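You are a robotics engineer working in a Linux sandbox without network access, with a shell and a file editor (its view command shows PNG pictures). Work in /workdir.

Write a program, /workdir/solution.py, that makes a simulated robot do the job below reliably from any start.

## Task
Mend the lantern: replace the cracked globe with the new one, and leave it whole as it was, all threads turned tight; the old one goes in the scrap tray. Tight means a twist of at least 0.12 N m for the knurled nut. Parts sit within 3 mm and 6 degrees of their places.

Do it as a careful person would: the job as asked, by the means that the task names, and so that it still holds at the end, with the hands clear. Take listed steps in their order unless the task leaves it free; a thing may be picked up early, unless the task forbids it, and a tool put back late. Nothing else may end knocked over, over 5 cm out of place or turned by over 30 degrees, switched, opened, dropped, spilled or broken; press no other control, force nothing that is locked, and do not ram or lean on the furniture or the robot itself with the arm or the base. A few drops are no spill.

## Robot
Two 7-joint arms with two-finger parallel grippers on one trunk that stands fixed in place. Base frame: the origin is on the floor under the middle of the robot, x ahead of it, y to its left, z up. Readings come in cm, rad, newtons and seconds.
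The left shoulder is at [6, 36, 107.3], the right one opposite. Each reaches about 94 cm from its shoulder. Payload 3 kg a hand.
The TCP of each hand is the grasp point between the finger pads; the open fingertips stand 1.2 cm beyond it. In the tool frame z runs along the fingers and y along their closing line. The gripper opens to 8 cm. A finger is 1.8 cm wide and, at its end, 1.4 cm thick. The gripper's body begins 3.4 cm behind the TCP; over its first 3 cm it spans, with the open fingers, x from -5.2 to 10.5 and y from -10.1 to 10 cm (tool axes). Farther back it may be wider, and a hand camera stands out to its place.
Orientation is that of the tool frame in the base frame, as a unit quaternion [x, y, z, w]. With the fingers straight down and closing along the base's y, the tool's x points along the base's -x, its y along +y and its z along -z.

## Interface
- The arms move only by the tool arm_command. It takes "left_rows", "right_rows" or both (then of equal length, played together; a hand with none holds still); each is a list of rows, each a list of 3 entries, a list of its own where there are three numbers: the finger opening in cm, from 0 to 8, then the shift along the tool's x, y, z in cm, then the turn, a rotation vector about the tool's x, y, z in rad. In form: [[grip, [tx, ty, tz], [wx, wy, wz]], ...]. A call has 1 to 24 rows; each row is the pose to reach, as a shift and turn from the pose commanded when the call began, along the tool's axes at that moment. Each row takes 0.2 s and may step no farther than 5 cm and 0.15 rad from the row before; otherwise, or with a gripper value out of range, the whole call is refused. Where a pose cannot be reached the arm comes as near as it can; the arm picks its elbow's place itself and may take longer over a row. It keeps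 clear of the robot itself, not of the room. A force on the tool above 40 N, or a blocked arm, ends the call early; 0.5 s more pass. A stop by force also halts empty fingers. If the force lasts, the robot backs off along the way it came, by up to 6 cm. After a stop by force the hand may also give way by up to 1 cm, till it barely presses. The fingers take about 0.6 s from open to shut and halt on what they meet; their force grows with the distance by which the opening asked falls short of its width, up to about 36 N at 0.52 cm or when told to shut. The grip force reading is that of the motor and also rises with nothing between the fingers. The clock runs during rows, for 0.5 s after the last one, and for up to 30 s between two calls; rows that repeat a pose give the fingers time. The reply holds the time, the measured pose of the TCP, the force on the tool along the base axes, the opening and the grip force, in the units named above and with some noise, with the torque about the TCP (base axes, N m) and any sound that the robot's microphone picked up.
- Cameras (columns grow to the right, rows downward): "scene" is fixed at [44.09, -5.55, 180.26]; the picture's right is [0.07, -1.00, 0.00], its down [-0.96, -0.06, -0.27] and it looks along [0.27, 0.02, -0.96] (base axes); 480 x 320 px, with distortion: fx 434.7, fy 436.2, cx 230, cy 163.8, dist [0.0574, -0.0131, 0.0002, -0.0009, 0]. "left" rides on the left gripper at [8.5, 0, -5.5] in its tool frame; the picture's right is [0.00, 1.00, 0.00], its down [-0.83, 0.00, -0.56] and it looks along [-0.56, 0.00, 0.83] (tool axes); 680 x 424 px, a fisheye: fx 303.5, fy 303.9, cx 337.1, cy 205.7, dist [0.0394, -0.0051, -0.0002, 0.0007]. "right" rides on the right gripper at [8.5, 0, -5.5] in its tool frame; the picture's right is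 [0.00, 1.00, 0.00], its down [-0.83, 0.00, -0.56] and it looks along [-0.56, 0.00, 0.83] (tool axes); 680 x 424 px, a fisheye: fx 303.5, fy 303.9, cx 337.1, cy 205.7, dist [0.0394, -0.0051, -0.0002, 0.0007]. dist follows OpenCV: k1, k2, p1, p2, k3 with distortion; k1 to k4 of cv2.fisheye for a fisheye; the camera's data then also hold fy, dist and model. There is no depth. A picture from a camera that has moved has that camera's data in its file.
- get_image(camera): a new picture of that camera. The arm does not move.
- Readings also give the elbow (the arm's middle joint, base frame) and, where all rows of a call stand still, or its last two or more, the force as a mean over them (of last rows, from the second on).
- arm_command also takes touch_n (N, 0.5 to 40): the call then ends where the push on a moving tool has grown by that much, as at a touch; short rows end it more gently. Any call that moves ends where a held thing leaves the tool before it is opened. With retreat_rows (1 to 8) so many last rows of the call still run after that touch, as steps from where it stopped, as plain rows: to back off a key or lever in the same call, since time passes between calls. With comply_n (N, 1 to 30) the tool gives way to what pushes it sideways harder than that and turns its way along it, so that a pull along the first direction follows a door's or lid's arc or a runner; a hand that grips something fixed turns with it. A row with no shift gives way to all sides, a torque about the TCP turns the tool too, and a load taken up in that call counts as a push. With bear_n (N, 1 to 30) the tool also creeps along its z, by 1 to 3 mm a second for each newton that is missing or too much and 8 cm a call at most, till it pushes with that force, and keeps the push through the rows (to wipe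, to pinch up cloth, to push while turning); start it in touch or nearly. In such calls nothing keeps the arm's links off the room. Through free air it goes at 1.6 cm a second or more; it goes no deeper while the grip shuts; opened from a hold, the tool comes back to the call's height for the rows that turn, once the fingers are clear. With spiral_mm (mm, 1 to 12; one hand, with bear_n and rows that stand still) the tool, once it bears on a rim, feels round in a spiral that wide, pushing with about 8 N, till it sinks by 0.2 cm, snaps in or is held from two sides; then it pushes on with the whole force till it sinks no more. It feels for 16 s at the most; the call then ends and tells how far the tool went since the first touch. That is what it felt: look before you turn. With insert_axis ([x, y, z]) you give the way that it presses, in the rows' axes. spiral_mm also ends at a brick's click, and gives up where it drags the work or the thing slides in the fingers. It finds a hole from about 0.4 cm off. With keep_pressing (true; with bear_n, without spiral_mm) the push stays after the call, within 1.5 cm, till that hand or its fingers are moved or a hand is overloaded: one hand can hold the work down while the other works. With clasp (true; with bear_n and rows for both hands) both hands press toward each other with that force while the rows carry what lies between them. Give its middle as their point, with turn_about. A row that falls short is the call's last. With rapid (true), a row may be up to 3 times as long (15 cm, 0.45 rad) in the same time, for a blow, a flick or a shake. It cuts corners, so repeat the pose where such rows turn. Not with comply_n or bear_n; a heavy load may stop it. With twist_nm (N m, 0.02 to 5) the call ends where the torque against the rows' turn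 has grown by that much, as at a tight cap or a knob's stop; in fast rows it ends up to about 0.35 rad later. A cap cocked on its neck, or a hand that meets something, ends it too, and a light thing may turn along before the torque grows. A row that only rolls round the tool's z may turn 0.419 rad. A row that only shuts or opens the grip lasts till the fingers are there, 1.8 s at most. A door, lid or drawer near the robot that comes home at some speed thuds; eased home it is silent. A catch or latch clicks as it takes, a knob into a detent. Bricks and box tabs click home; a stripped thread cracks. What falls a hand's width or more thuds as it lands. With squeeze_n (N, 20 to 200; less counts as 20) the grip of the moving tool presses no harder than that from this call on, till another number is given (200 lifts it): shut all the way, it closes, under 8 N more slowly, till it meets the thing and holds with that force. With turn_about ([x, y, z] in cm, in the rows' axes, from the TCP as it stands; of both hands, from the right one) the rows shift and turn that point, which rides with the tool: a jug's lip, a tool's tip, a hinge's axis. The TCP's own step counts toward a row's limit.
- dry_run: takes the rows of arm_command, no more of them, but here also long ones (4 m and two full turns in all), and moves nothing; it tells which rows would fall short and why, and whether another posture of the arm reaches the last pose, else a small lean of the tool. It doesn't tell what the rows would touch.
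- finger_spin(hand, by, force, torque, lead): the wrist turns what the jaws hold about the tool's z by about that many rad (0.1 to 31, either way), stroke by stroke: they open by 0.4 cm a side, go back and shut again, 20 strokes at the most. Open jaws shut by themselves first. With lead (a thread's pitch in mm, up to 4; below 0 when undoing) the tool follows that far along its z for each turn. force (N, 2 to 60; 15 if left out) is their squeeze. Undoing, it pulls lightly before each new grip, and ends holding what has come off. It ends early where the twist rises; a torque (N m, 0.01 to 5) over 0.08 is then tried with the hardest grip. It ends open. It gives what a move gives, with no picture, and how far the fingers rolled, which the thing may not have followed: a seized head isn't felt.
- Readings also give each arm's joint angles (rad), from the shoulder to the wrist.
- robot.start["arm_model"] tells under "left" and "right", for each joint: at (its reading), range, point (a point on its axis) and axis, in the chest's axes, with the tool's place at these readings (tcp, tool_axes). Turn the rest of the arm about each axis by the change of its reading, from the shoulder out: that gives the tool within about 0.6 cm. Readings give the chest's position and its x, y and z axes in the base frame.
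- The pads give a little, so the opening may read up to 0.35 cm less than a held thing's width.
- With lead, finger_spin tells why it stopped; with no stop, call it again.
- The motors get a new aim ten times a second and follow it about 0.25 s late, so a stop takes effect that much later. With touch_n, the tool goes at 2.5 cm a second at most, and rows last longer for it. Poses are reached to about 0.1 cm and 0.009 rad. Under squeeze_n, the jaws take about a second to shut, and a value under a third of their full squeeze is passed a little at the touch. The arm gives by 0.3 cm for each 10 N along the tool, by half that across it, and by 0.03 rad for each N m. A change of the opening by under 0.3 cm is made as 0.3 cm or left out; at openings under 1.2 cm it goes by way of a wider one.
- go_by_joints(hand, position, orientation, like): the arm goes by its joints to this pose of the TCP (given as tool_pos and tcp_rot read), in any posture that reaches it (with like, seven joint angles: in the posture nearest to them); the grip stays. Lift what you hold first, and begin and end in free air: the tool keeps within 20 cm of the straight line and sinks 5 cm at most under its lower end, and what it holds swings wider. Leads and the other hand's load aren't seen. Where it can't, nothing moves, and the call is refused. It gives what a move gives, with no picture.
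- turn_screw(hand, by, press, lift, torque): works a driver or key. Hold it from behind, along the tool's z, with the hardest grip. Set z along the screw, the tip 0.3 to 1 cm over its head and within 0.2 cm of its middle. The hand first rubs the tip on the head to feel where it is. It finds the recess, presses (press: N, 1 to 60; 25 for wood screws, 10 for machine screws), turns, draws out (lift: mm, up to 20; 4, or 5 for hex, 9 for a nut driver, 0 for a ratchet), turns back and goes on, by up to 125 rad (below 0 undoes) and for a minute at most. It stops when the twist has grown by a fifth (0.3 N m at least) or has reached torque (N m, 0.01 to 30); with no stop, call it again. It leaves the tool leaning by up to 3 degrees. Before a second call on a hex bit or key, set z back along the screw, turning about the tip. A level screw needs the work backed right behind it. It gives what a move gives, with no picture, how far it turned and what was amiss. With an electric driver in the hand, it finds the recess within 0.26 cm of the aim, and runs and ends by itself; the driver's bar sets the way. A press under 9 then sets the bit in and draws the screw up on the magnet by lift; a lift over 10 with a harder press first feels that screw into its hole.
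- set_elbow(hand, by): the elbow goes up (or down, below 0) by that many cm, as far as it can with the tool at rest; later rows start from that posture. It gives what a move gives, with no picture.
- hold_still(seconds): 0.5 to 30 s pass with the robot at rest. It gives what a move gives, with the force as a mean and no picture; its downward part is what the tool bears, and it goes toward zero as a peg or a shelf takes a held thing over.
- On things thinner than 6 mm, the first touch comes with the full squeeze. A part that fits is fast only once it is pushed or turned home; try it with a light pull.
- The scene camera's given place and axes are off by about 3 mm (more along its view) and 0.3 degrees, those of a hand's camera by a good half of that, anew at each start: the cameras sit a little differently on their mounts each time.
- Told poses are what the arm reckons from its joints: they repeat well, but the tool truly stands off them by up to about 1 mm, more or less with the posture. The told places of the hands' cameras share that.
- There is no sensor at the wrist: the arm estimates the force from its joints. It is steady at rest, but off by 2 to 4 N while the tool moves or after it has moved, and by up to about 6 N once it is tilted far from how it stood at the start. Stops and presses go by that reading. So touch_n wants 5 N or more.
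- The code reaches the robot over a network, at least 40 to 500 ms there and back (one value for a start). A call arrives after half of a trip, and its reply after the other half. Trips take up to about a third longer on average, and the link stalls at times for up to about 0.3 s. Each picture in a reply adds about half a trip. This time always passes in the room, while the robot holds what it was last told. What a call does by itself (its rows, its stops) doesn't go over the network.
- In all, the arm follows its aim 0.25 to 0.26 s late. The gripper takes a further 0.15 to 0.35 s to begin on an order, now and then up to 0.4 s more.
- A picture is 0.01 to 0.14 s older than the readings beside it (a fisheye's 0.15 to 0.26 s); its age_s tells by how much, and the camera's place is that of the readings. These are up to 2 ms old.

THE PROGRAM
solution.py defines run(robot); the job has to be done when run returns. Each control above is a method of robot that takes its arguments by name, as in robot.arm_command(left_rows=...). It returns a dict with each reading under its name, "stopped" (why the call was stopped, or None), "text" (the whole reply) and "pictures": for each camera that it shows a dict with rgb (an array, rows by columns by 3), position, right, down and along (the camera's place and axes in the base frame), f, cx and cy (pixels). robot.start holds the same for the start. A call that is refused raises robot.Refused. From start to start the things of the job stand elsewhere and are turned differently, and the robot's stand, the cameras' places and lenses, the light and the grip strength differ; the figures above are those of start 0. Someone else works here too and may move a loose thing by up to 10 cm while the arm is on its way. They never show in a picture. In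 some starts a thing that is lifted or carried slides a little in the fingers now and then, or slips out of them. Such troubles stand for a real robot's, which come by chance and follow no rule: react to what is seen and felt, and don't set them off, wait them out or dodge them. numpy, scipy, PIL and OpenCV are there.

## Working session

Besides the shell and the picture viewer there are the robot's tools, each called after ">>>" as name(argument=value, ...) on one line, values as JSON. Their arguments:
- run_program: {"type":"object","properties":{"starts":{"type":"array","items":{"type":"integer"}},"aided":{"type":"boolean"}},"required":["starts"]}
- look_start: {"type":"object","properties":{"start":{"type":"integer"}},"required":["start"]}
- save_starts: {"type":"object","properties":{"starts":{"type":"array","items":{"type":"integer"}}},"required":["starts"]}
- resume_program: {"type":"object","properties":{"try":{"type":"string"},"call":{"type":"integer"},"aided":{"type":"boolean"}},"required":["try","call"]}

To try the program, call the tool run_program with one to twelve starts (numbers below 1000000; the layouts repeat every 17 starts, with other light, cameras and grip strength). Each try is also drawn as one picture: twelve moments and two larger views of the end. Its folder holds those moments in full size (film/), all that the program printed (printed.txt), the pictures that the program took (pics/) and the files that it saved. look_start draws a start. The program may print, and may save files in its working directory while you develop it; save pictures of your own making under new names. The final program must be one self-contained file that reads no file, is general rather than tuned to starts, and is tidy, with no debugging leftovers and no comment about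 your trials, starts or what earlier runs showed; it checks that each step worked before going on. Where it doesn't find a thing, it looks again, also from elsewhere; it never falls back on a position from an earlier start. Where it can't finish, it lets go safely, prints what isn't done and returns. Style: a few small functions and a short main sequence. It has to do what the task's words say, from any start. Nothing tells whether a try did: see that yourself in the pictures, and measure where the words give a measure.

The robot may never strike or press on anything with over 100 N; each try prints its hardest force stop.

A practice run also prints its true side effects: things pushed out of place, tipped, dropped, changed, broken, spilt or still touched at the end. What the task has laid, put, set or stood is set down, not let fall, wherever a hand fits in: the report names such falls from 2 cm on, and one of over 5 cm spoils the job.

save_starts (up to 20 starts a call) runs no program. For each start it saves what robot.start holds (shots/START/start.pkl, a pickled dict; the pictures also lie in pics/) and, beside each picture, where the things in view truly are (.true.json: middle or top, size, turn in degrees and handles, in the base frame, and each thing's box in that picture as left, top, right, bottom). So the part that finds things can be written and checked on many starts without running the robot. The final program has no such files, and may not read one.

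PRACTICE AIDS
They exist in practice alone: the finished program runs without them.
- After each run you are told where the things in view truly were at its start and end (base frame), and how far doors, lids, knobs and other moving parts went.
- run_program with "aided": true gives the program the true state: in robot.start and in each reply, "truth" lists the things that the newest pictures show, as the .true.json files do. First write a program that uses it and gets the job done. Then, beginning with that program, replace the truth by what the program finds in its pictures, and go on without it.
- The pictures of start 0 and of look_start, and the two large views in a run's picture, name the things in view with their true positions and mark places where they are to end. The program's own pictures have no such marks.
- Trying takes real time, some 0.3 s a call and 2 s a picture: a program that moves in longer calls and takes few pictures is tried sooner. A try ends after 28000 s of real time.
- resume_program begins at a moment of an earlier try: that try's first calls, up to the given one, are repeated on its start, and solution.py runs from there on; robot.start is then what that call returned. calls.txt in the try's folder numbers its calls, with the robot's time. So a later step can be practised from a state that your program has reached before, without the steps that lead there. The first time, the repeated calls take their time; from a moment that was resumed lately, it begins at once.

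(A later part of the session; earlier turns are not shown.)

```bash
cd /workdir/dev; ls; cat build.sh; cat src/1_see.py
```

```text
aid1.py
aid2.py
base.py
build.sh
cam.py
data.py
e1.py
e2.py
e3.py
e4.py
e5.py
e6.py
e7.py
e8.py
h.py
kin.py
mont.py
per.py
short.py
sk1.py
src
sum.sh
x1.py
x2.py
x3.py
x4.py
x5.py
x6.py
x7.py
#!/bin/sh
cd /workdir; cat dev/src/1_see.py dev/src/2_move.py dev/src/3_job.py "$@" > solution.py; python3 -c "import ast;ast.parse(open('solution.py').read())"; wc -l solution.py
"""Mend the lantern: nut and hood off, cracked globe into the scrap tray, new globe in, hood on, nut tight.

The right hand does the work; the left one stands by and lends its camera. Lengths are in cm.
"""
from contextlib import suppress
from dataclasses import dataclass, field
from itertools import chain

import cv2
import numpy as np
from scipy.ndimage import distance_transform_edt, label, map_coordinates, maximum_filter
from scipy.spatial.transform import Rotation as Rot

UP, STILL = np.array([0.0, 0.0, 1.0]), np.zeros(3)
CELL = 0.5
GRID = np.stack(np.meshgrid(np.arange(40, 115, CELL), np.arange(-80, 60, CELL), [0.0], indexing="ij"), -1)[:, :, 0]

# The parts are turned shapes: a colour and a profile of (radius, height) pairs from foot to top.
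NUT = [(0, 0), (0.88, 0), (0.88, 0.6), (1.2, 0.601), (1.2, 1.73), (0.83, 2.1), (0, 2.1)]
HOOD = [(0, 0.15), (4.96, 0.15), (4.96, 0.3), (1.9, 2.3), (1.9, 4.0), (0, 4.0)]
GLOBE = [(0, 0), (2.8, 0), (2.8, 7.5), (0, 7.5)]
TANK = [(0, 0.6), (5.08, 0.6), (5.08, 3.8), (4.7, 4.5), (2.3, 5.9), (0, 5.9)]
ROD = [(0, 15.0), (0.26, 15.0), (0.26, 20.4), (0, 20.4)]
TRAY = np.array([6.5, 8.5, 3.5])  # half width, half length, height
PITCH = 0.1  # of the nut's thread
MATCH = 0.3  # the least support for which a part counts as seen


class Mishap(Exception):
    """A step went wrong in a way that a fresh attempt may cure."""


def unit(vectors):
    return vectors / np.maximum(np.linalg.norm(vectors, axis=-1, keepdims=True), 1e-9)


def apart(a, b):
    """Horizontal distance."""
    return np.linalg.norm(a[..., :2] - b[..., :2], axis=-1)


def tilt(up):
    """Degrees from the vertical."""
    return np.degrees(np.arccos(up[..., 2].clip(-1, 1)))


def at_height(points, z):
    return points + (z - points[..., 2])[..., None] * UP


def raised(profile, height):
    return [(r, z + height) for r, z in profile]


def combinations(*values):
    return [axis.ravel() for axis in np.meshgrid(*values)]


# ---------------------------------------------------------------- seeing

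class View:
    """A hand camera's picture; colours are taken relative to the wood of the table."""

    def __init__(self, picture, wood=0.0, mount=STILL):
        self.lens, self.wood = picture, wood
        self.axes = Rot.from_matrix([picture["right"], picture["down"], picture["along"]]).as_matrix()
        self.eye = picture["position"] + mount @ self.axes
        red, green, blue = np.log(cv2.GaussianBlur(picture["rgb"].astype(np.float32), (0, 0), 0.8) + 12).T
        self.layers = green, blue - red, green - (red + blue) / 2

    def colours(self, points):
        """Brightness, blueness and greenness where the points appear; NaN outside the picture."""
        x, y, z = np.moveaxis((points - self.eye) @ self.axes.T, -1, 0)
        aside = np.hypot(x, y) + 1e-9
        angle = np.arctan2(aside, z)
        scale = angle * np.polyval([*self.lens["dist"][::-1], 1], angle**2) / aside
        pixels = [self.lens["f"] * x * scale + self.lens["cx"] - 0.5, self.lens["fy"] * y * scale + self.lens["cy"] - 0.5]
        values = np.stack([map_coordinates(layer, pixels, order=1, cval=np.nan) for layer in self.layers], -1)
        return np.where(angle[..., None] < 1.08, values - self.wood, np.nan)

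    def likeness(self, tint, points):
        light, blue, green = np.moveaxis(self.colours(points), -1, 0)
        if tint in ("glass", "soot"):
            return (blue + 4 * green) / 0.25 if tint == "glass" else -light / 0.7
        return {"blue": (blue - 0.35) / 0.3,
                "brass": (2 * green - blue - 0.25) / 0.4,
                "grey": np.minimum(blue - 0.1, 0.7 - blue) / 0.15,
                "wood": (0.2 - np.abs(blue)) / 0.1 - (-light - 0.6).clip(0) * 4}[tint].clip(0, 1)


def outline(profile, foot, up, eye):
    """Points on the silhouette of a turned shape as seen from the eye, and their outward normals."""
    r, z = np.array(profile, float).T
    nr, nz = unit(np.c_[np.diff(z), -np.diff(r)]).T
    height = (eye - foot) @ up
    front = eye - foot - height * up
    spokes = unit(np.array([front, np.cross(up, front)]))
    spacing, points, normals = 0.06 + r.max() / 12, [], []
    for k in range(1, len(nr)):
        grazing = (r[k] - nz[k] * (height - z[k]) / nr[k]) / np.linalg.norm(front) if nr[k] else np.inf
        if abs(grazing) < 1:
            count = int(np.hypot(r[k + 1] - r[k], z[k + 1] - z[k]) / spacing) + 3
            flank = np.linspace((r[k], z[k]), (r[k + 1], z[k + 1]), count)[1:-1]
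            for side in (-1, 1):
                plane = np.array([(grazing, side * np.sqrt(1 - grazing**2)) @ spokes, up])
                points.append(flank @ plane)
                normals.append(np.tile((nr[k], nz[k]) @ plane, (len(flank), 1)))
        if nr[k - 1] * nz[k] > nz[k - 1] * nr[k]:
            angles = np.arange(0, 2 * np.pi, spacing / r[k])
            out = np.c_[np.cos(angles), np.sin(angles)] @ spokes
            rim = r[k] * out + z[k] * up
            ray, below, above = foot + rim - eye, nr[k - 1] * out + nz[k - 1] * up, nr[k] * out + nz[k] * up
            across = unit(np.cross(np.cross(up, out), ray))
            shows = (below * ray).sum(1) * (above * ray).sum(1) < 0
            points.append(rim[shows])
            normals.append((across * np.sign((across * (below + above)).sum(1, keepdims=True)))[shows])
    return foot + np.vstack(points), np.vstack(normals)


def unhidden(points, tint, eye, solids):
    """Which points have no solid in front of them and none of their own colour behind them."""
    free = np.ones(len(points), bool)
    for colour, profile, foot, up in solids:
        depths = np.arange(-20, 20 if colour == tint else 0, 0.4)
        sight = points[:, None] + depths[:, None] * unit(points - eye)[:, None] - foot
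        height, (r, z) = sight @ up, np.array(profile[1:-1]).T
        free &= ((sight**2).sum(-1) - height**2 >= np.interp(height, z, r, 0, 0) ** 2 - 1e-6).all(1)
    return free


def edges(view, tint, points, normals, reach):
    """For outline points in the picture: which they are, the way to the best edge, its strength, a pixel's size."""
    pixel = (np.linalg.norm(points - view.eye, axis=1) / view.lens["f"]).clip(0.1 if tint in ("glass", "soot") else 0)
    count = int(reach / pixel.mean()) + 2
    steps = np.arange(-count - 3, count + 4)
    lines = view.likeness(tint, points[:, None] + (steps * pixel[:, None])[..., None] * normals[:, None])
    seen = ~np.isnan(lines).any(1)
    windows = np.lib.stride_tricks.sliding_window_view(lines[seen], 7, axis=1)
    drop, steps = (windows @ [0.3, 0.4, 0.3, 0, -0.3, -0.4, -0.3]).clip(0), steps[3:-3]
    best = np.argmax(drop * np.exp(-((steps / count) ** 2)), axis=1)
    peak = drop**2 * (np.abs(steps - steps[best, None]) <= 2) + 1e-9
    return seen, peak @ steps / peak.sum(1) * pixel[seen], drop[np.arange(len(best)), best].clip(0, 1), pixel[seen]


def freedom(shift, turn=STILL, mount=0.0, axes=np.eye(3)):
    """How far a fit may be expected to shift and turn a part (along the given axes) and shift the camera."""
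    return np.r_[shift, turn, [mount] * 3][:, None] * np.kron(np.eye(3), axes)


@dataclass
class Fit:
    foot: np.ndarray
    up: np.ndarray
    support: float = 0.0  # the share of the outline that lies on edges
    mount: np.ndarray = field(default_factory=lambda: STILL)


def fit(views, shapes, foot, up, free, others=(), reach=0.7):
    """Move the shapes until their outlines lie on the edges in the views."""
    pose, spent = Fit(foot, up), np.zeros(9)
    for reach in (reach, 0.6 * reach, 0.3, 0.2, 0.2):
        solids = [(tint, profile, pose.foot, pose.up) for tint, profile in shapes] + list(others)
        pivot, found = pose.foot + shapes[0][1][-1][1] / 2 * pose.up, [np.zeros((0, 12))]
        for view in views:
            for tint, profile in shapes:
                points, normals = outline(profile, pose.foot - pose.mount @ view.axes, pose.up, view.eye)
                points = points + pose.mount @ view.axes
                keep = unhidden(points + 0.08 * normals, tint, view.eye + pose.mount @ view.axes, solids)
                if keep.any():
                    seen, *edge = edges(view, tint, points[keep] - pose.mount @ view.axes, normals[keep], reach)
                    points, normals = points[keep][seen], normals[keep][seen]
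                    found.append(np.column_stack([normals, np.cross(points - pivot, normals), -normals @ view.axes.T, *edge]))
        found = np.vstack(found)
        slopes, (gap, strength, pixel), step = found[:, :9] @ free.T, found[:, 9:].T, np.zeros(9)
        if len(found) < 12:
            return Fit(foot, up)
        for _ in range(4):
            weight = strength**2 / (1 + (3 * (gap - slopes @ step) / reach) ** 2) / (0.01 + 4 * pixel**2)
            step = np.linalg.solve(slopes.T * weight @ slopes + np.eye(9), slopes.T @ (weight * gap) - spent)
        spent += step
        shift, turn, mount = np.split(step @ free, 3)
        turn = Rot.from_rotvec(turn)
        support = np.mean(strength * np.exp(-(((gap - slopes @ step) / (0.05 + pixel)) ** 2)))
        pose = Fit(pivot + shift + turn.apply(pose.foot - pivot), turn.apply(pose.up), support, pose.mount + mount)
    return pose


def presence(view, shapes, feet):
    """How much the view looks as if the shapes stood at each of these places: their colour inside, none beside."""
    side, scores = unit(np.cross(feet - view.eye, UP)), []
    for tint, profile in shapes:
        r, z = np.array(profile[1:-1]).T
        heights = np.linspace(z[0], z[-1], 5)[1:4]
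        inside = [feet + h * UP + s * np.interp(h, z, r) * side for h in heights for s in (-0.6, 0, 0.6)]
        beside = [feet + heights[0] * UP + s * (1.15 * r.max() + 0.4) * side for s in (-1, 1)]
        inside, beside = view.likeness(tint, np.array(inside)), view.likeness(tint, np.array(beside))
        scores.append((inside - beside.mean(0)).clip(-1, 1).mean(0) - np.abs(beside[0] - beside[1]) / 4)
    return np.nan_to_num(np.mean(scores, axis=0))


def candidates(views, shapes, level, allowed=True, count=12):
    """The likeliest places at this level, each with its score and the two views that agree on it."""
    scores = np.array([presence(view, shapes, GRID + level * UP) for view in views])
    second = np.sort(scores, axis=0)[-2] * allowed
    peaks = np.argwhere((second == maximum_filter(second, 7)) & (second > 0.1))
    peaks = sorted(map(tuple, peaks), key=lambda peak: -second[peak])[:count]
    return [(second[p], GRID[p] + level * UP, [views[k] for k in np.argsort(scores[:, p[0], p[1]])[-2:]]) for p in peaks]


def find_tray(views, table, allowed=True):
    """Middle and axes of the grey rectangle with wood round it, or None."""
    grey = np.min([np.nan_to_num(view.likeness("grey", GRID + (table + 3.3) * UP), nan=1.0) for view in views], axis=0)
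    offsets = np.stack(np.mgrid[-28:29, -28:29], -1) * CELL
    best = 0.55, None
    for angle in np.radians(np.arange(0, 180, 10)):
        axes = Rot.from_rotvec(angle * UP).as_matrix().T
        beyond = (np.abs(offsets @ axes[:2, :2].T) - TRAY[:2]).max(-1)
        inside, around = beyond < 0, (beyond > 0) & (beyond < 2.5)
        score = cv2.filter2D(grey, -1, inside / inside.sum() - around / around.sum()) * allowed
        if score.max() > best[0]:
            best = score.max(), (GRID.reshape(-1, 3)[score.argmax()] + table * UP, axes)
    return best[1]


def depth_in(region):
    """How far each cell of the grid lies inside the region."""
    return distance_transform_edt(np.pad(region, 1))[1:-1, 1:-1] * CELL


def map_table(views, table):
    """The cells that are table top, the bare ones, and those under something bulky."""
    wood = [cv2.GaussianBlur(np.nan_to_num(view.likeness("wood", GRID + table * UP)), (0, 0), 1.5) for view in views]
    patches = label(np.max(wood, axis=0) > 0.7)[0]
    bare = (patches == np.bincount(patches[patches > 0], minlength=1).argmax()).astype(np.uint8)
    top = cv2.fillConvexPoly(np.zeros_like(bare), cv2.convexHull(cv2.findNonZero(bare)), 1) > 0
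    return top, bare > 0, distance_transform_edt(depth_in(top > bare) < 3.5) * CELL <= 3.5
```

```bash
cd /workdir/dev; cat src/2_move.py
```

```text
# ---------------------------------------------------------------- moving

CLEAR = 29.0  # height above the table at which the hand and its load pass over everything
LOWEST = 1.65  # height above the table at which the fingertips just clear it
HEADINGS, LEANS = np.arange(-90.0, 211.0, 10.0), np.arange(-45.0, 46.0, 15.0)
# Balls (x, y, z, radius) in the tool frame round the gripper's body, its camera and the wrist.
HAND = [(0, side * y, z, r) for side in (1, -1) for y, z, r in [(8, -5.6, 2.5), (4, -5.6, 2.5), (7, -9, 3), (2.5, -9, 3)]]
HAND += [(-4, 0, -6, 2.5), (8.9, 0, -6.3, 2.4), (5.5, 0, -8.5, 2), (0, 0, -13, 4.6), (0, 0, -17, 5), (0, 0, -21, 5.5)]
# Posts (x, y, top, radius) round the lantern's tank, gallery, burner, rod and valve knob.
LANTERN = [(0, 0, 4.2, 5.4), (0, 0, 5.3, 4.3), (0, 0, 9.6, 3.6), (0, 0, 14.5, 2), (0, 0, 20.5, 0.4), (-4.6, 0, 8.5, 1.5)]


def tool_axes(heading, lean=0.0):
    """Fingers down, leaning toward the heading; both in degrees."""
    return Rot.from_euler("ZY", np.stack(np.broadcast_arrays(heading, 180.0 - lean), axis=-1), degrees=True)


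def bearing(rot):
    """Heading and lean of the tool's axes, the heading within the range of the wrist."""
    yaw, lean, _ = rot.as_euler("ZYX", degrees=True)
    return np.array([(yaw - 60) % 360 - 120, lean])


class Arm:
    """One arm: its latest readings, its moves and its kinematics."""

    def __init__(self, robot, side):
        self.robot, self.side, self.opening, self.mount = robot, side, 8.0, STILL
        self.note(robot.start)
        model, chest = robot.start["arm_model"][side], np.array(robot.start["chest axes"])
        self.home, self.limits = np.array(model["at"]), np.array(model["range"]).T
        self.limits[0, 3] = 0.45  # the elbow is never quite straight
        self.points = np.array(model["point"] + [model["tcp"]]) @ chest + robot.start["chest position"]
        self.axes, self.free_air = np.array(model["axis"]) @ chest, self.points[0] + (50, 0, 0)
        self.home_rot = Rot.from_matrix((np.array(model["tool_axes"]) @ chest).T)
        picture, ahead = robot.start["pictures"][side], at_height(GRID[40:90, 70:200], self.points[0, 2] - 33)
        self.wood = np.nanmedian(View(picture).colours(ahead), axis=(0, 1))
        self.first_view = View(picture, self.wood)

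    def note(self, reply):
        self.pos = np.array(reply[f"{self.side}_tool_pos"])
        self.rot = Rot.from_quat(reply[f"{self.side}_tcp_rot"])
        self.width = reply[f"{self.side}_width"]
        self.joints, self.elbow = np.array(reply[f"{self.side}_joint angles"]), np.array(reply[f"{self.side}_elbow"])
        return reply["stopped"]

    def look(self):
        return View(self.robot.get_image(camera=self.side)["pictures"][self.side], self.wood, self.mount)

    def play(self, steps, **options):
        rows = [[self.opening, shift.tolist(), turn.tolist()] for shift, turn in steps]
        return self.note(self.robot.arm_command(**{f"{self.side}_rows": rows}, **options))

    def move(self, pos, rot=None, step=4.0, **options):
        """Go straight to the pose; returns why the arm stopped early, if it did."""
        rot = self.rot if rot is None else rot
        for _ in range(4):
            shift, turn = self.rot.inv().apply(pos - self.pos), (self.rot.inv() * rot).as_rotvec()
            count = int(max(np.linalg.norm(shift) / step, np.linalg.norm(turn) / 0.14)) + 1
            stopped = self.play([(shift * k / count, turn * k / count) for k in range(1, min(count, 24) + 1)], **options)
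            if stopped or count <= 24:
                return stopped

    def swing(self, pos, rot):
        """Like move, but the hand turns the way round that the wrist allows."""
        start, end = np.r_[self.pos, bearing(self.rot)], np.r_[pos, bearing(rot)]
        legs = np.linspace(start, end, int(abs(end[3] - start[3]) / 110) + 2)[1:]
        legs[:-1, :2] += 0.4 * (self.free_air - legs[:-1, :3])[:, :2]
        return any(self.move(leg[:3], tool_axes(*leg[3:])) for leg in legs)

    def is_at(self, pos, rot):
        return np.linalg.norm(pos - self.pos) < 0.7 and (self.rot.inv() * rot).magnitude() < 0.06

    def advance(self, distance):
        """Shift the aim along the tool, whatever the load on it."""
        self.play([(distance * share * UP, STILL) for share in (0.5, 1)])

    def grip(self, opening):
        self.opening = float(opening)
        self.play([(STILL, STILL)])

    def roll(self, angle, step=0.3, wait=0, **options):
        count = int(abs(angle) / step) + 1
        return self.play([(STILL, angle * max(k, 0) / count * UP) for k in range(1 - wait, count + 1)], **options)

    def is_cramped(self):
        """Whether the posture has strayed from the one that solve finds."""
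        return abs(self.joints[0]) > 1.7 or np.linalg.norm(self.solve(self.pos[None], self.rot)[2][0, 3] - self.elbow) > 16

    def relax(self, height):
        """In the free air before the shoulder, go by the joints into an easy posture."""
        pos, rot = at_height(self.free_air, height), tool_axes(40)
        self.swing(pos, rot)
        self.note(self.robot.set_elbow(hand=self.side, by=40))
        self.note(self.robot.go_by_joints(hand=self.side, position=pos.tolist(), orientation=rot.as_quat().tolist(),
                                          like=self.solve(pos[None], rot)[0][0].tolist()))

    def forward(self, joints):
        turn, shift, points, axes = Rot.identity(len(joints)), np.zeros((len(joints), 3)), [], []
        for k in range(7):
            points.append(turn.apply(self.points[k]) + shift)
            axes.append(turn.apply(self.axes[k]))
            step = Rot.from_rotvec(axes[k] * (joints[:, [k]] - self.home[k]))
            turn, shift = step * turn, step.apply(shift - points[k]) + points[k]
        return turn.apply(self.points[7]) + shift, turn * self.home_rot, np.stack(points, 1), np.stack(axes, 1)

    def solve(self, pos, rot, joints=None):
        """For many poses at once: joint angles, whether they reach, and where the joints then are."""
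        if joints is None:
            joints = np.tile([0.0, 0.5, 0.0, 1.5, 0.0, 0.6, 0.0], (len(pos), 1))
            joints[:, 0] = -np.arctan2(*(pos - self.points[0]).T[1::-1])
            joints[:, 6] = 1.9 - (1.9 - np.arctan2(*rot.apply([0, 1, 0]).T[:2])) % (2 * np.pi)
        for _ in range(50):
            tcp, tool, points, axes = self.forward(joints)
            miss = np.hstack([(pos - tcp) / 30, (rot * tool.inv()).as_rotvec()])
            slopes = np.concatenate([np.cross(axes, tcp[:, None] - points) / 30, axes], axis=2)
            step = (slopes @ np.linalg.solve(slopes.transpose(0, 2, 1) @ slopes + 0.003 * np.eye(6), miss[..., None]))[..., 0]
            step /= np.maximum(1, np.abs(step).max(axis=1, keepdims=True) / 0.3)
            joints = np.clip(joints + step, self.limits[0] + 0.1, self.limits[1] - 0.1)
        return joints, 30 * np.linalg.norm(miss, axis=1) < 0.05, points


def clearance(pos, rot, opening, joint_points, posts):
    """For many poses: the room between hand or forearm and the posts, and their lowest height."""
    fingers = [(0, side * (opening / 2 + y), z, r) for side in (1, -1) for y, z, r in [(0.7, 0.2, 1.2), (2.3, -2.2, 1.8)]]
    hand, elbow, wrist = np.array(fingers + HAND), joint_points[:, 3], joint_points[:, 4]
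    balls = np.stack([pos + rot.apply(ball) for ball in hand[:, :3]] + list(np.linspace(wrist, elbow, 7)[:4]), 1)
    radii = np.r_[hand[:, 3], 6, 7, 9, 11]
    gaps = [np.hypot((apart(balls, post) - post[3]).clip(0), (balls[..., 2] - post[2]).clip(0)) for post in posts]
    return (np.min(gaps, axis=0) - radii).min(axis=1), (balls[..., 2] - radii).min(axis=1)
```

```bash
cd /workdir/dev; cat src/3_job.py
```

```text
# ---------------------------------------------------------------- the parts and where they are

@dataclass(eq=False)
class Part:
    name: str
    tint: str
    profile: list
    seat: float  # height of its foot above the table when it sits on the lantern
    grip: float  # height of the grasp above its foot
    width: float  # what the fingers read on it
    lean: float  # of the hand that takes it to and from the lantern
    pauses: tuple  # heights above the seat at which the aim is corrected
    rests: tuple  # tilts at which it can lie on the table
    pose: Fit = None

    def __post_init__(self):
        self.radius, self.height = np.max(self.profile, axis=0)
        self.shapes = [(self.tint, self.profile)]
        self.standoff, self.opening = 8 + self.lean / 7.5, min(8.0, self.width + 2.6)

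    def middle(self, pose=None):
        pose = pose or self.pose
        return pose.foot + self.height / 2 * pose.up

    def underside(self, up):
        """Height of the lowest point above the foot when the part's axis points this way."""
        return np.min([z * up[..., 2] - r * np.sin(np.radians(tilt(up))) for r, z in self.profile], axis=0)


class Bench:
    """What is known of the table and the things on it."""

    def __init__(self):
        self.nut = Part("nut", "brass", NUT, 19.6, 1.65, 2.4, 0, (3.0, 1.6), (0, 62, 90, 139, 180))
        self.hood = Part("hood", "blue", HOOD, 15.6, 3.7, 3.75, 0, (5.8,), (0,))
        self.old = Part("cracked globe", "soot", GLOBE, 8.9, 6.3, 5.7, 45, (), (0, 90))
        self.new = Part("new globe", "glass", GLOBE, 8.9, 6.3, 5.7, 45, (12.5, 6.5, 2.0), (0, 90))
        self.parts = self.nut, self.hood, self.old, self.new
        self.table = self.lantern = self.tray = self.held = self.top = self.bare = self.bulky = None

    def seat(self, part):
        return self.lantern + part.seat * UP

    def loose(self, besides=None):
        return [part for part in self.parts if part.pose and part is not self.held and part is not besides]

    def on_lantern(self, part):
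        return part in self.loose() and part.pose.foot[2] > self.table + 7 and apart(part.pose.foot, self.lantern) < 4

    def beyond_tray(self, points):
        """Distance outside the tray's rim; below zero inside."""
        middle, axes = self.tray
        return (np.abs((points - middle) @ axes[:2].T) - TRAY[:2]).max(axis=-1)

    def solids(self, besides=None):
        """The shapes that may hide a part, the lantern's tank first."""
        parts = [(p.tint, p.profile, p.pose.foot, p.pose.up) for p in self.parts if p.pose and p is not besides]
        return [("blue", TANK, self.lantern, UP)] + parts

    def posts(self, besides=None):
        """Posts (x, y, top, radius) round all that the hand has to miss."""
        at_lantern = besides is not None and (besides is self.held or self.on_lantern(besides))
        cells = at_height(GRID, self.table)
        rim = cells[np.abs(self.beyond_tray(cells) + 0.3) < CELL / 2][::2]
        tall = self.bulky & (depth_in(self.bulky) < 1) & (self.beyond_tray(cells) > 4.5)
        posts = [np.r_[point + TRAY[2] * UP, 0.4] for point in rim] + [np.r_[point + 24 * UP, 0.5] for point in cells[tall][::4]]
        for part in self.loose(besides):
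            if not (at_lantern and self.on_lantern(part)):
                posts.append(np.r_[part.middle() + part.height / 2 * UP, part.radius + tilt(part.pose.up).clip(0, 90) / 90])
        return posts if at_lantern else posts + list(np.r_[self.lantern, 0] + LANTERN)

    def free_spots(self, arm):
        """The best places to put a part down, and what each costs: roomy, near the hand and within its reach."""
        room = np.minimum(depth_in(self.bare), apart(GRID, self.lantern) - 6)
        for part in self.loose():
            room = np.minimum(room, apart(GRID, part.middle()) - part.radius)
        cost = (14 - room).clip(0) + apart(GRID, arm.pos) / 8 + (apart(GRID, arm.points[0]) - 74).clip(0)
        cost = np.where(room > 7, cost, np.inf)[::8, ::8].ravel()
        best = np.argsort(cost)[:14]
        return at_height(GRID[::8, ::8].reshape(-1, 3)[best], self.table), cost[best]

    def tray_spots(self):
        middle, axes = self.tray
        spots = np.transpose(combinations([-2, 0, 2], [-3, 0, 3], 0.4))
        return middle + spots @ axes, apart(spots, STILL)

    def find_lantern(self, views):
        """Fit the lantern, with what sits on it, to the views; search the table if it has gone from its place."""
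        seated = [part for part in self.parts if self.on_lantern(part)]
        shapes, free = [("blue", TANK), ("brass", ROD)], freedom([1, 1, 0.02])
        pose = fit(views, shapes, self.lantern, UP, free, self.solids()[1:])
        if pose.support < MATCH:
            fits = [fit(two, shapes[:1], foot, UP, free, reach=1.0)
                    for _, foot, two in candidates(views, shapes[:1], self.table, self.top, 4)]
            pose = max(fits + [pose], key=lambda each: each.support)
        if pose.support < MATCH:
            raise Mishap("the lantern is not to be seen")
        for part in seated:
            part.pose.foot = part.pose.foot + pose.foot - self.lantern
        self.lantern = pose.foot

    def guesses(self, part, views):
        """Where the part may be, on the lantern or on the table, the likeliest first."""
        heights = () if part is self.new and self.on_lantern(self.old) else (0, 2)
        fits = [self.resting_pose(part, views, self.seat(part) + (part.height / 2 + high) * UP) for high in heights]
        allowed = np.where(self.beyond_tray(GRID) < 4, part is not self.new, ~self.bulky) & self.top & (GRID[..., 0] < 105)
        for _, foot, two in candidates(views, part.shapes, self.table, allowed & (apart(GRID, self.lantern) > 5)):
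            pose = self.resting_pose(part, two, foot + part.height / 2 * UP)
            if apart(part.middle(pose), self.lantern) > 4 + part.radius:
                fits.append(pose)
        return sorted((each for each in fits if each.support > 0.6 * MATCH), key=lambda each: -each.support)

    def resting_pose(self, part, views, middle):
        """The best of all the ways in which the part can lie there; a tilted one counts for less, being one of many."""
        others = self.solids(part)
        if middle[2] > self.table + 7:
            return fit(views, part.shapes, middle - part.height / 2 * UP, UP, freedom([0.3, 0.3, 1], [0.05, 0.05, 0]), others)

        def best_of(starts):
            free, reach = freedom([1, 1, 0.1], [0, 0, 0.5]), min(0.6 * part.radius, 1.7)
            fits = [fit(views, part.shapes, foot, up, free, others, reach) for foot, up in starts]
            return max(fits, key=lambda pose: pose.support * self.right_way_round(part, views, pose) - 0.02 * pose.up[0])

        level = self.table + 0.4 * (self.beyond_tray(middle) < 0)
        angles = [(azimuth, rest) for rest in part.rests for azimuth in (range(0, 360, 45) if rest % 180 else [0])]
        ups = Rot.from_euler("ZY", angles, degrees=True).apply(UP)
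        pose = best_of((at_height(middle - part.height / 2 * up, level - part.underside(up)), up) for up in ups)
        if 20 < tilt(pose.up) < 160:
            along = part.height * pose.up * (1, 1, 0)
            pose = best_of((pose.foot + share * along, pose.up) for share in np.linspace(-0.5, 0.5, 7))
            pose.support *= 0.7
        return pose

    def right_way_round(self, part, views, pose):
        """The nut is closed on top and shows a dark bore in its foot."""
        for view in views if part is self.nut else ():
            facing = unit(view.eye - pose.foot) @ pose.up
            end = pose.foot + (facing > 0) * part.height * pose.up
            if abs(facing) > 0.6 and (view.colours(end[None])[0, 0] < -0.6) != (facing < 0):
                return False
        return True


# ---------------------------------------------------------------- the work

class Job(Bench):
    def __init__(self, robot):
        super().__init__()
        self.robot, self.arm, self.left = robot, Arm(robot, "right"), Arm(robot, "left")
        self.hold = self.as_taken = None  # the held part's pose in the tool frame, now and when the fingers shut
        self.held_width = None

    def choose(self, pos, rot, cost, back, opening, posts):
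        """The cheapest pose that the arm reaches with room to spare: there, on the way in and overhead."""
        joints = None
        for at in (pos, pos - back * rot.apply(UP), at_height(pos, np.maximum(pos[:, 2], self.table + CLEAR))):
            joints, reached, points = self.arm.solve(at, rot, joints)
            room, lowest = clearance(at, rot, opening, points, posts)
            cost = np.where(reached & (room > 0.5) & (lowest > self.table + 0.1), cost, np.inf) + (4 - room).clip(0) ** 2 / 3
            cost += 4 * (0.1 - joints[:, 5]).clip(0) + 4 * (0.8 - joints[:, 3]).clip(0)
        best = np.argmin(cost)
        if np.isinf(cost[best]):
            raise Mishap("there is no free way for the hand")
        return best

    def go(self, pos, rot=None, step=4.0, **options):
        rot = self.arm.rot if rot is None else rot
        stopped = self.arm.move(pos, rot, step, **options)
        self.check_hold()
        if stopped or not self.arm.is_at(pos, rot):
            raise Mishap(stopped or "the arm fell short")

    def check_hold(self):
        if self.held and self.arm.width < self.held_width - 0.7:
            part, self.held = self.held, None
            raise Mishap(f"the {part.name} slipped out of the fingers")

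    def rise(self, step=4.0):
        """Go straight up to the height of travel; a stretched arm has to draw in to get there."""
        arm, ceiling = self.arm, self.table + CLEAR
        for inward in (0, 0.2, 0.4):
            if arm.pos[2] > ceiling - 0.5:
                return
            stopped = arm.move(at_height(arm.pos + inward * (arm.free_air - arm.pos), ceiling), step=step)
            self.check_hold()
            if stopped:
                raise Mishap(stopped)

    def travel(self, pos, rot):
        """Go to the pose over the top of everything."""
        arm, ceiling = self.arm, self.table + CLEAR
        over = at_height(pos, max(pos[2], ceiling))
        self.rise()
        arm.swing(over, rot)
        self.check_hold()
        if not arm.is_at(over, rot) or arm.is_cramped():
            arm.relax(ceiling + 3)
            arm.swing(over, rot)
            self.go(over, rot)
        if not arm.is_at(pos, rot):
            self.go(pos, rot, touch_n=10)

    # ------------------------------------------------------------ looking

    def overviews(self, middle):
        """A growing list of views of the table, from one place after another."""
        views = []
        for x, y, heading in ((-12, 10, 5), (-14, -12, -5), (-16, 26, 0), (-14, -32, 0), (-2, -26, 50), (-10, 10, -60)):
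            self.travel(middle + (x, y, CLEAR + 4), tool_axes(heading, 10))
            views.append(self.arm.look())
            if len(views) > 1:
                yield views

    def close_views(self, part, point):
        """Views of the point from three sides."""
        heading, lean = combinations(HEADINGS, [0, 15, 30])
        rot, cost, views = tool_axes(heading, lean), np.abs(heading) / 90 + np.abs(lean - 15 - part.lean / 3) / 20, []
        pos = point - (7 + 2.5 * part.radius) * rot.apply(UP)
        for _ in range(3):
            best = self.choose(pos, rot, cost, 0, self.arm.opening, self.posts() + [np.r_[point + 4 * UP, 4]])
            self.travel(pos[best], rot[best])
            views.append(self.arm.look())
            cost = cost + 10 * np.exp(-(((heading - heading[best]) / 50) ** 2))
        return views

    def side_views(self, lean):
        """Views of the lantern from the left and the right of the way down to it."""
        views, rot = [], tool_axes(HEADINGS, lean)
        for side in (9, -9):
            pos = at_height(self.lantern + rot.apply([0, side, -4]), self.table + CLEAR)
            best = self.choose(pos, rot, (HEADINGS / 45) ** 2, 0, self.arm.opening, self.posts())
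            self.travel(pos[best], rot[best])
            views.append(self.arm.look())
        if self.held:
            self.in_hand(views[-1])
        self.find_lantern(views)
        return views

    def locate(self, part):
        """Search for the part unless it is known where it is."""
        tried = []
        for views in self.overviews(self.lantern) if part.pose is None else ():
            self.find_lantern(views)
            for middle in map(part.middle, self.guesses(part, views)):
                if all(np.linalg.norm(middle - other) > 2.5 for other in tried):
                    tried.append(middle)
                    with suppress(Mishap):
                        pose = self.resting_pose(part, self.close_views(part, middle), middle)
                        if pose.support > MATCH:
                            part.pose = pose
                            return
        if part.pose is None:
            raise Mishap(f"the {part.name} is not to be seen")

    def track(self, part, leeway):
        """Take a fresh look at a part that should be where it was."""
        was, views = part.pose, [self.arm.look()]
        pose = fit(views, part.shapes, was.foot, was.up, freedom([0.5, 0.5, 0.05], [0, 0, 0.05]), self.solids(part))
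        if pose.support < MATCH or apart(pose.foot, was.foot) > leeway or not self.right_way_round(part, views, pose):
            raise Mishap(f"the {part.name} is not where it was")
        part.pose = pose

    def in_hand(self, view=None):
        """See how the held part sits in the fingers; it may have slid down in them."""
        arm, part, views = self.arm, self.held, [view or self.arm.look()]
        up = arm.rot.apply(self.as_taken.up)
        foot = arm.pos + arm.rot.apply(part.middle(self.hold)) - part.height / 2 * up
        fits = [fit(views, part.shapes, foot - slide * UP, up, freedom([0.3] * 3, [0.04] * 3)) for slide in (0, 0.7, 1.4)]
        pose = max(fits, key=lambda each: each.support)
        if pose.support < MATCH:
            raise Mishap(f"the {part.name} is not to be seen in the fingers")
        part.pose, self.hold = pose, self.in_tool_frame(pose)

    def in_tool_frame(self, pose):
        return Fit(*self.arm.rot.inv().apply([pose.foot - self.arm.pos, pose.up]))

    def survey(self):
        """Find the lantern, gauge the camera against it, and map the table with the tray and the new globe."""
        arm, whole = self.arm, [("blue", raised(HOOD, self.hood.seat)), ("brass", raised(NUT, self.nut.seat)), ("blue", TANK)]
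        views, shoulder = [arm.first_view, self.left.first_view], arm.points[0]
        self.left.move(self.left.points[0] + (36, 2, 6), tool_axes(-25, 20))
        self.table = shoulder[2] - 26
        for more in chain([[]], self.overviews(at_height(shoulder + (64, 20, 0), self.table))):
            guesses = [guess for z in shoulder[2] - np.arange(26, 41, 1.5) for guess in candidates(views + more, whole, z, count=1)]
            fits = [fit(two, whole, foot, UP, freedom([1, 1, 1]), reach=1.0) for _, foot, two in guesses]
            pose = max(fits, key=lambda each: each.support, default=Fit(STILL, UP))
            if pose.support > MATCH:
                break
        else:
            raise Mishap("the lantern is not to be seen")
        self.table, arm.mount, views = pose.foot[2], STILL, []
        for heading, lean, back in ((-50, 0, 11), (40, 0, 9), (130, 0, 11), (30, 20, 14), (-20, 45, 16)):
            rot = tool_axes(heading, lean)
            self.travel(pose.foot + 20 * UP - back * rot.apply(UP), rot)
            views.append(arm.look())
        for reach in (0.7, 0.4):
            pose = fit(views, whole, pose.foot, UP, freedom([1, 1, 1], mount=0.2), reach=reach)
        if pose.support < MATCH:
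            raise Mishap("the lantern is not where it was")
        self.lantern, self.table, arm.mount = pose.foot, pose.foot[2], pose.mount
        for part in (self.nut, self.hood, self.old):
            part.pose = Fit(self.seat(part), UP)
        for more in self.overviews(self.lantern):
            self.tray = find_tray(more, self.table)
            if self.tray:
                self.top, self.bare, self.bulky = map_table(views + more, self.table)
                self.bulky &= apart(GRID, self.lantern) > 8
                return
        raise Mishap("the scrap tray is not to be seen")

    # ------------------------------------------------------------ handling

    def grasp_point(self, part, rot):
        pos = part.pose.foot + part.grip * part.pose.up - part.lean / 150 * rot.apply(UP)
        return at_height(pos, np.maximum(pos[..., 2], self.table + LOWEST + 0.4 * (self.beyond_tray(pos) < 0)))

    def grasp(self, part):
        """Shut the fingers on the part: in the grip that suits the lantern, or else in one that can stand it up."""
        arm, up = self.arm, part.pose.up
        turned = np.degrees(np.arctan2(up[1], up[0])) % 10 * (tilt(up) > 20)
        heading, lean = combinations(HEADINGS + turned, [part.lean] if self.on_lantern(part) else LEANS)
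        rot = tool_axes(heading, lean)
        held_up = rot.inv().apply(up)
        skew, tilts = np.abs(held_up[:, 1]), np.array([tilt(tool_axes(0, each).apply(held_up)) for each in LEANS])
        widths = part.width * np.sqrt(1 - skew.clip(0, 1) ** 2) + part.height * skew
        cost = (np.abs(heading) / 45) ** 2 / 2 + tilts.min(axis=0) / 2 + 20 * np.minimum(skew, 1 - skew)
        cost += 25 * (tilts[LEANS == part.lean][0] > 10) + np.where(widths < part.opening - 1, 0, np.inf)
        best = self.choose(self.grasp_point(part, rot), rot, cost, part.standoff, part.opening, self.posts(part))
        rot, arm.opening = rot[best], part.opening
        self.travel(self.grasp_point(part, rot) - part.standoff * rot.apply(UP), rot)
        for back, leeway in ((0.4 * part.standoff, 2.0), (0.0, 1.0), (0.0, 0.7)):
            self.track(part, leeway)
            self.go(self.grasp_point(part, rot) - back * rot.apply(UP), rot, 0.5, touch_n=7)
        self.hold = self.as_taken = self.in_tool_frame(part.pose)
        arm.grip(0)
        if not min(part.width, part.height) - 0.5 < arm.width < widths[best] + 0.5:
            raise Mishap(f"the fingers missed the {part.name}")

    def take(self, part):
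        self.locate(part)
        threaded = part is self.nut and self.on_lantern(part)
        self.grasp(part)
        if threaded:
            self.unscrew()
        self.held, self.held_width = part, self.arm.width
        self.go(self.arm.pos + 1.5 * UP, step=0.5)
        self.rise(2.0)
        self.in_hand()

    def fetch(self, part):
        """End up with a full grip on the part that suits the lantern, by way of the table if need be."""
        for _ in range(6):
            if not self.held:
                self.take(part)
            slid = np.linalg.norm(part.middle(self.hold) - part.middle(self.as_taken))
            if slid < 0.7 and tilt(tool_axes(0, part.lean).apply(self.hold.up)) < 3.5:
                return
            self.put(part, *self.free_spots(self.arm))
        raise Mishap(f"the {part.name} does not sit right in the fingers")

    def let_go(self, part):
        self.held = None
        self.arm.grip(part.opening)
        self.arm.move(self.arm.pos - part.standoff * self.arm.rot.apply(UP), step=2.0)

    def put(self, part, spots, cost, check=None):
        """Set the held part down on one of the spots, as upright as the hand can bring it."""
        spot, heading, lean = combinations(range(len(spots)), HEADINGS[::2], LEANS)
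        rot = tool_axes(heading, lean)

        def tool_point(rot, spot):
            foot, up = rot.apply(self.hold.foot), rot.apply(self.hold.up)
            return at_height(spot - foot, spot[..., 2] + np.maximum(LOWEST, -foot[..., 2] - part.underside(up)))

        up = rot.apply(self.hold.up)
        cost = cost[spot] + np.abs(heading - 10) / 30 + tilt(up) / 2 + (tilt(up) > 25) * (25 + 10 * unit(up * (1, 1, 0))[:, 0])
        best = self.choose(tool_point(rot, spots[spot]), rot, cost, part.standoff, part.opening, self.posts())
        rot, spot = rot[best], spots[spot[best]]
        self.travel(at_height(tool_point(rot, spot), self.table + CLEAR), rot)
        if check:
            check(spot)
        self.go(tool_point(rot, spot) + 4.5 * UP, rot, touch_n=10)
        self.in_hand()
        pos = tool_point(rot, spot)
        self.go(pos + 1.2 * UP, rot, 0.5, touch_n=7)
        touched = self.arm.move(pos - 0.7 * UP, rot, 0.15, touch_n=5)
        self.check_hold()
        if not touched or self.arm.pos[2] > pos[2] + 0.7:
            raise Mishap(f"the {part.name} did not meet the table")
        self.let_go(part)
        part.pose = Fit(spot, UP) if tilt(up[best]) < 25 else None
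        if part.pose:
            self.track(part, 1.5)

    def insert(self, part):
        """Lower the held part along the rod until it sits."""
        self.side_views(part.lean)
        arm, rot = self.arm, tool_axes(HEADINGS, part.lean)
        cost = ((HEADINGS - 100 * (part is self.nut)) / 45) ** 2
        best = self.choose(self.seat(part) - rot.apply(self.hold.foot), rot, cost, part.standoff, part.opening, self.posts(part))
        rot = rot[best]
        self.travel(at_height(self.seat(part) - rot.apply(self.hold.foot), self.table + CLEAR), rot)
        for height in part.pauses + part.pauses[-1:]:
            self.in_hand()
            pos = self.seat(part) - rot.apply(self.hold.foot)
            self.go(pos + height * UP, rot, 0.5, touch_n=6)
        proud = 1.2 if part is self.nut else 0.45
        touched = arm.move(pos - 0.8 * UP, rot, 0.25, touch_n=5)
        if arm.pos[2] > pos[2] + proud:
            arm.play([(STILL, STILL)] * 6, bear_n=4, spiral_mm=5, insert_axis=arm.rot.inv().apply(-UP).tolist())
        self.check_hold()
        if not touched or arm.pos[2] > pos[2] + proud:
            raise Mishap(f"the {part.name} did not go home")

    def comes_free(self, turn):
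        """Turn the nut under a slight push, then pull lightly: does it follow the hand while the hood stays behind?"""
        arm, hood = self.arm, self.hood
        arm.advance(0.1)
        if arm.roll(turn) or arm.width < self.nut.width - 0.5:
            raise Mishap("the nut does not turn freely")
        start, before = arm.pos, fit([arm.look()], hood.shapes, hood.pose.foot, UP, freedom([0.5, 0.5, 0.05]))
        arm.advance(-0.55)
        after = fit([arm.look()], hood.shapes, before.foot, UP, freedom([0.2, 0.2, 0.5]))
        if (arm.pos - start)[2] - (after.foot - before.foot)[2] > 0.2:
            return True
        arm.advance(0.45)
        return False

    def pressed_roll(self, angle):
        """Press on the nut, so that the lantern does not turn along, and turn it; the push stays."""
        self.arm.roll(angle, 0.065, wait=6, bear_n=10)

    def unscrew(self):
        """Undo the nut stroke by stroke, and end up holding it."""
        arm, pos, (low, high) = self.arm, self.arm.pos, self.arm.limits[:, 6]
        self.pressed_roll(-0.8)
        arm.advance(-0.25)
        for _ in range(14):
            stroke = arm.joints[6] - low - 0.3
            if self.comes_free(-stroke):
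                return
            pos = pos + PITCH * stroke / (2 * np.pi) * UP
            arm.grip(self.nut.width + 1.4)
            arm.roll(high - arm.joints[6])
            arm.move(pos)
            arm.grip(0)
        raise Mishap("the nut does not come off")

    def spin_until(self, angle, torque):
        """Turn the nut clockwise; true if it resists with that twist."""
        stopped = self.arm.note(self.robot.finger_spin(hand=self.arm.side, by=angle, lead=10 * PITCH, torque=torque))
        if stopped and "twist" not in stopped:
            raise Mishap(stopped)
        return bool(stopped)

    def screw_down(self):
        """Start the held nut on its thread and run it down onto the hood."""
        self.held = None
        if self.comes_free(self.arm.limits[1, 6] - 0.3 - self.arm.joints[6]):
            self.held = self.nut
            raise Mishap("the nut has not caught its thread")
        if not any(self.spin_until(31, 0.09) for _ in range(5)):
            raise Mishap("the nut does not get down to the hood")

    def sits_right(self, part):
        """Look from two sides whether the part is level on its seat."""
        if not self.on_lantern(part):
            return False
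        views = self.side_views(20)
        pose = fit(views, part.shapes, self.seat(part), UP, freedom([0.3, 0.3, 0.5], [0.03, 0.03, 0]), self.solids(part))
        part.pose = pose if pose.support > MATCH else None
        return bool(part.pose) and np.abs(pose.foot - self.seat(part)).max() < 0.5 and tilt(pose.up) < 5

    # ------------------------------------------------------------ the steps; each may be begun again after a mishap

    def park(self, part):
        self.locate(part)
        if self.on_lantern(part):
            self.take(part)
        if self.held:
            self.put(part, *self.free_spots(self.arm))

    def scrap(self, part):
        def check_tray(spot):
            self.tray = find_tray([self.left.look()], self.table, apart(GRID, self.tray[0]) < 11) or self.tray
            if self.beyond_tray(spot) > -3:
                raise Mishap("the scrap tray is not where it was")

        self.locate(part)
        if self.held or self.beyond_tray(part.middle()) > -2:
            if not self.held:
                self.take(part)
            self.put(part, *self.tray_spots(), check_tray)

    def install(self, part):
        self.locate(part)
        if not self.sits_right(part):
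            self.fetch(part)
            self.insert(part)
            if part is self.nut:
                self.screw_down()
            self.let_go(part)
            if not self.sits_right(part):
                raise Mishap(f"the {part.name} does not sit right")

    def tighten(self, nut):
        self.locate(nut)
        self.grasp(nut)
        self.pressed_roll(0.45)
        if not self.spin_until(0.2, 0.14):
            raise Mishap("the nut is still loose")
        self.let_go(nut)

    def attempt(self, step, *parts):
        """Do the step; after a mishap, draw back, look afresh and begin it again."""
        for _ in range(6):
            try:
                step(*parts)
                return True
            except (Mishap, self.robot.Refused) as mishap:
                print(f"{step.__name__}: {mishap}")
            for part in () if self.held else parts:
                self.let_go(part)
                part.pose = None
        return False

    def withdraw(self):
        """Lay down whatever is still held, and take the hand away from the work."""
        if self.held:
            self.attempt(self.park, self.held)
        if self.lantern is not None:
            self.attempt(lambda: self.travel(self.lantern + (-18, -14, CLEAR + 6), tool_axes(20, 15)))


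def run(robot):
    job = Job(robot)
    steps = [("find the lantern and the scrap tray", job.survey),
             ("find the new globe", job.locate, job.new),
             ("take the nut off", job.park, job.nut),
             ("take the hood off", job.park, job.hood),
             ("put the cracked globe in the scrap tray", job.scrap, job.old),
             ("put the new globe in", job.install, job.new),
             ("put the hood back", job.install, job.hood),
             ("screw the nut on", job.install, job.nut),
             ("tighten the nut", job.tighten, job.nut)]
    while steps and job.attempt(*steps[0][1:]):
        steps.pop(0)
    job.withdraw()
    print("Not done: " + "; ".join(step[0] for step in steps) if steps else "The lantern is mended.")
```

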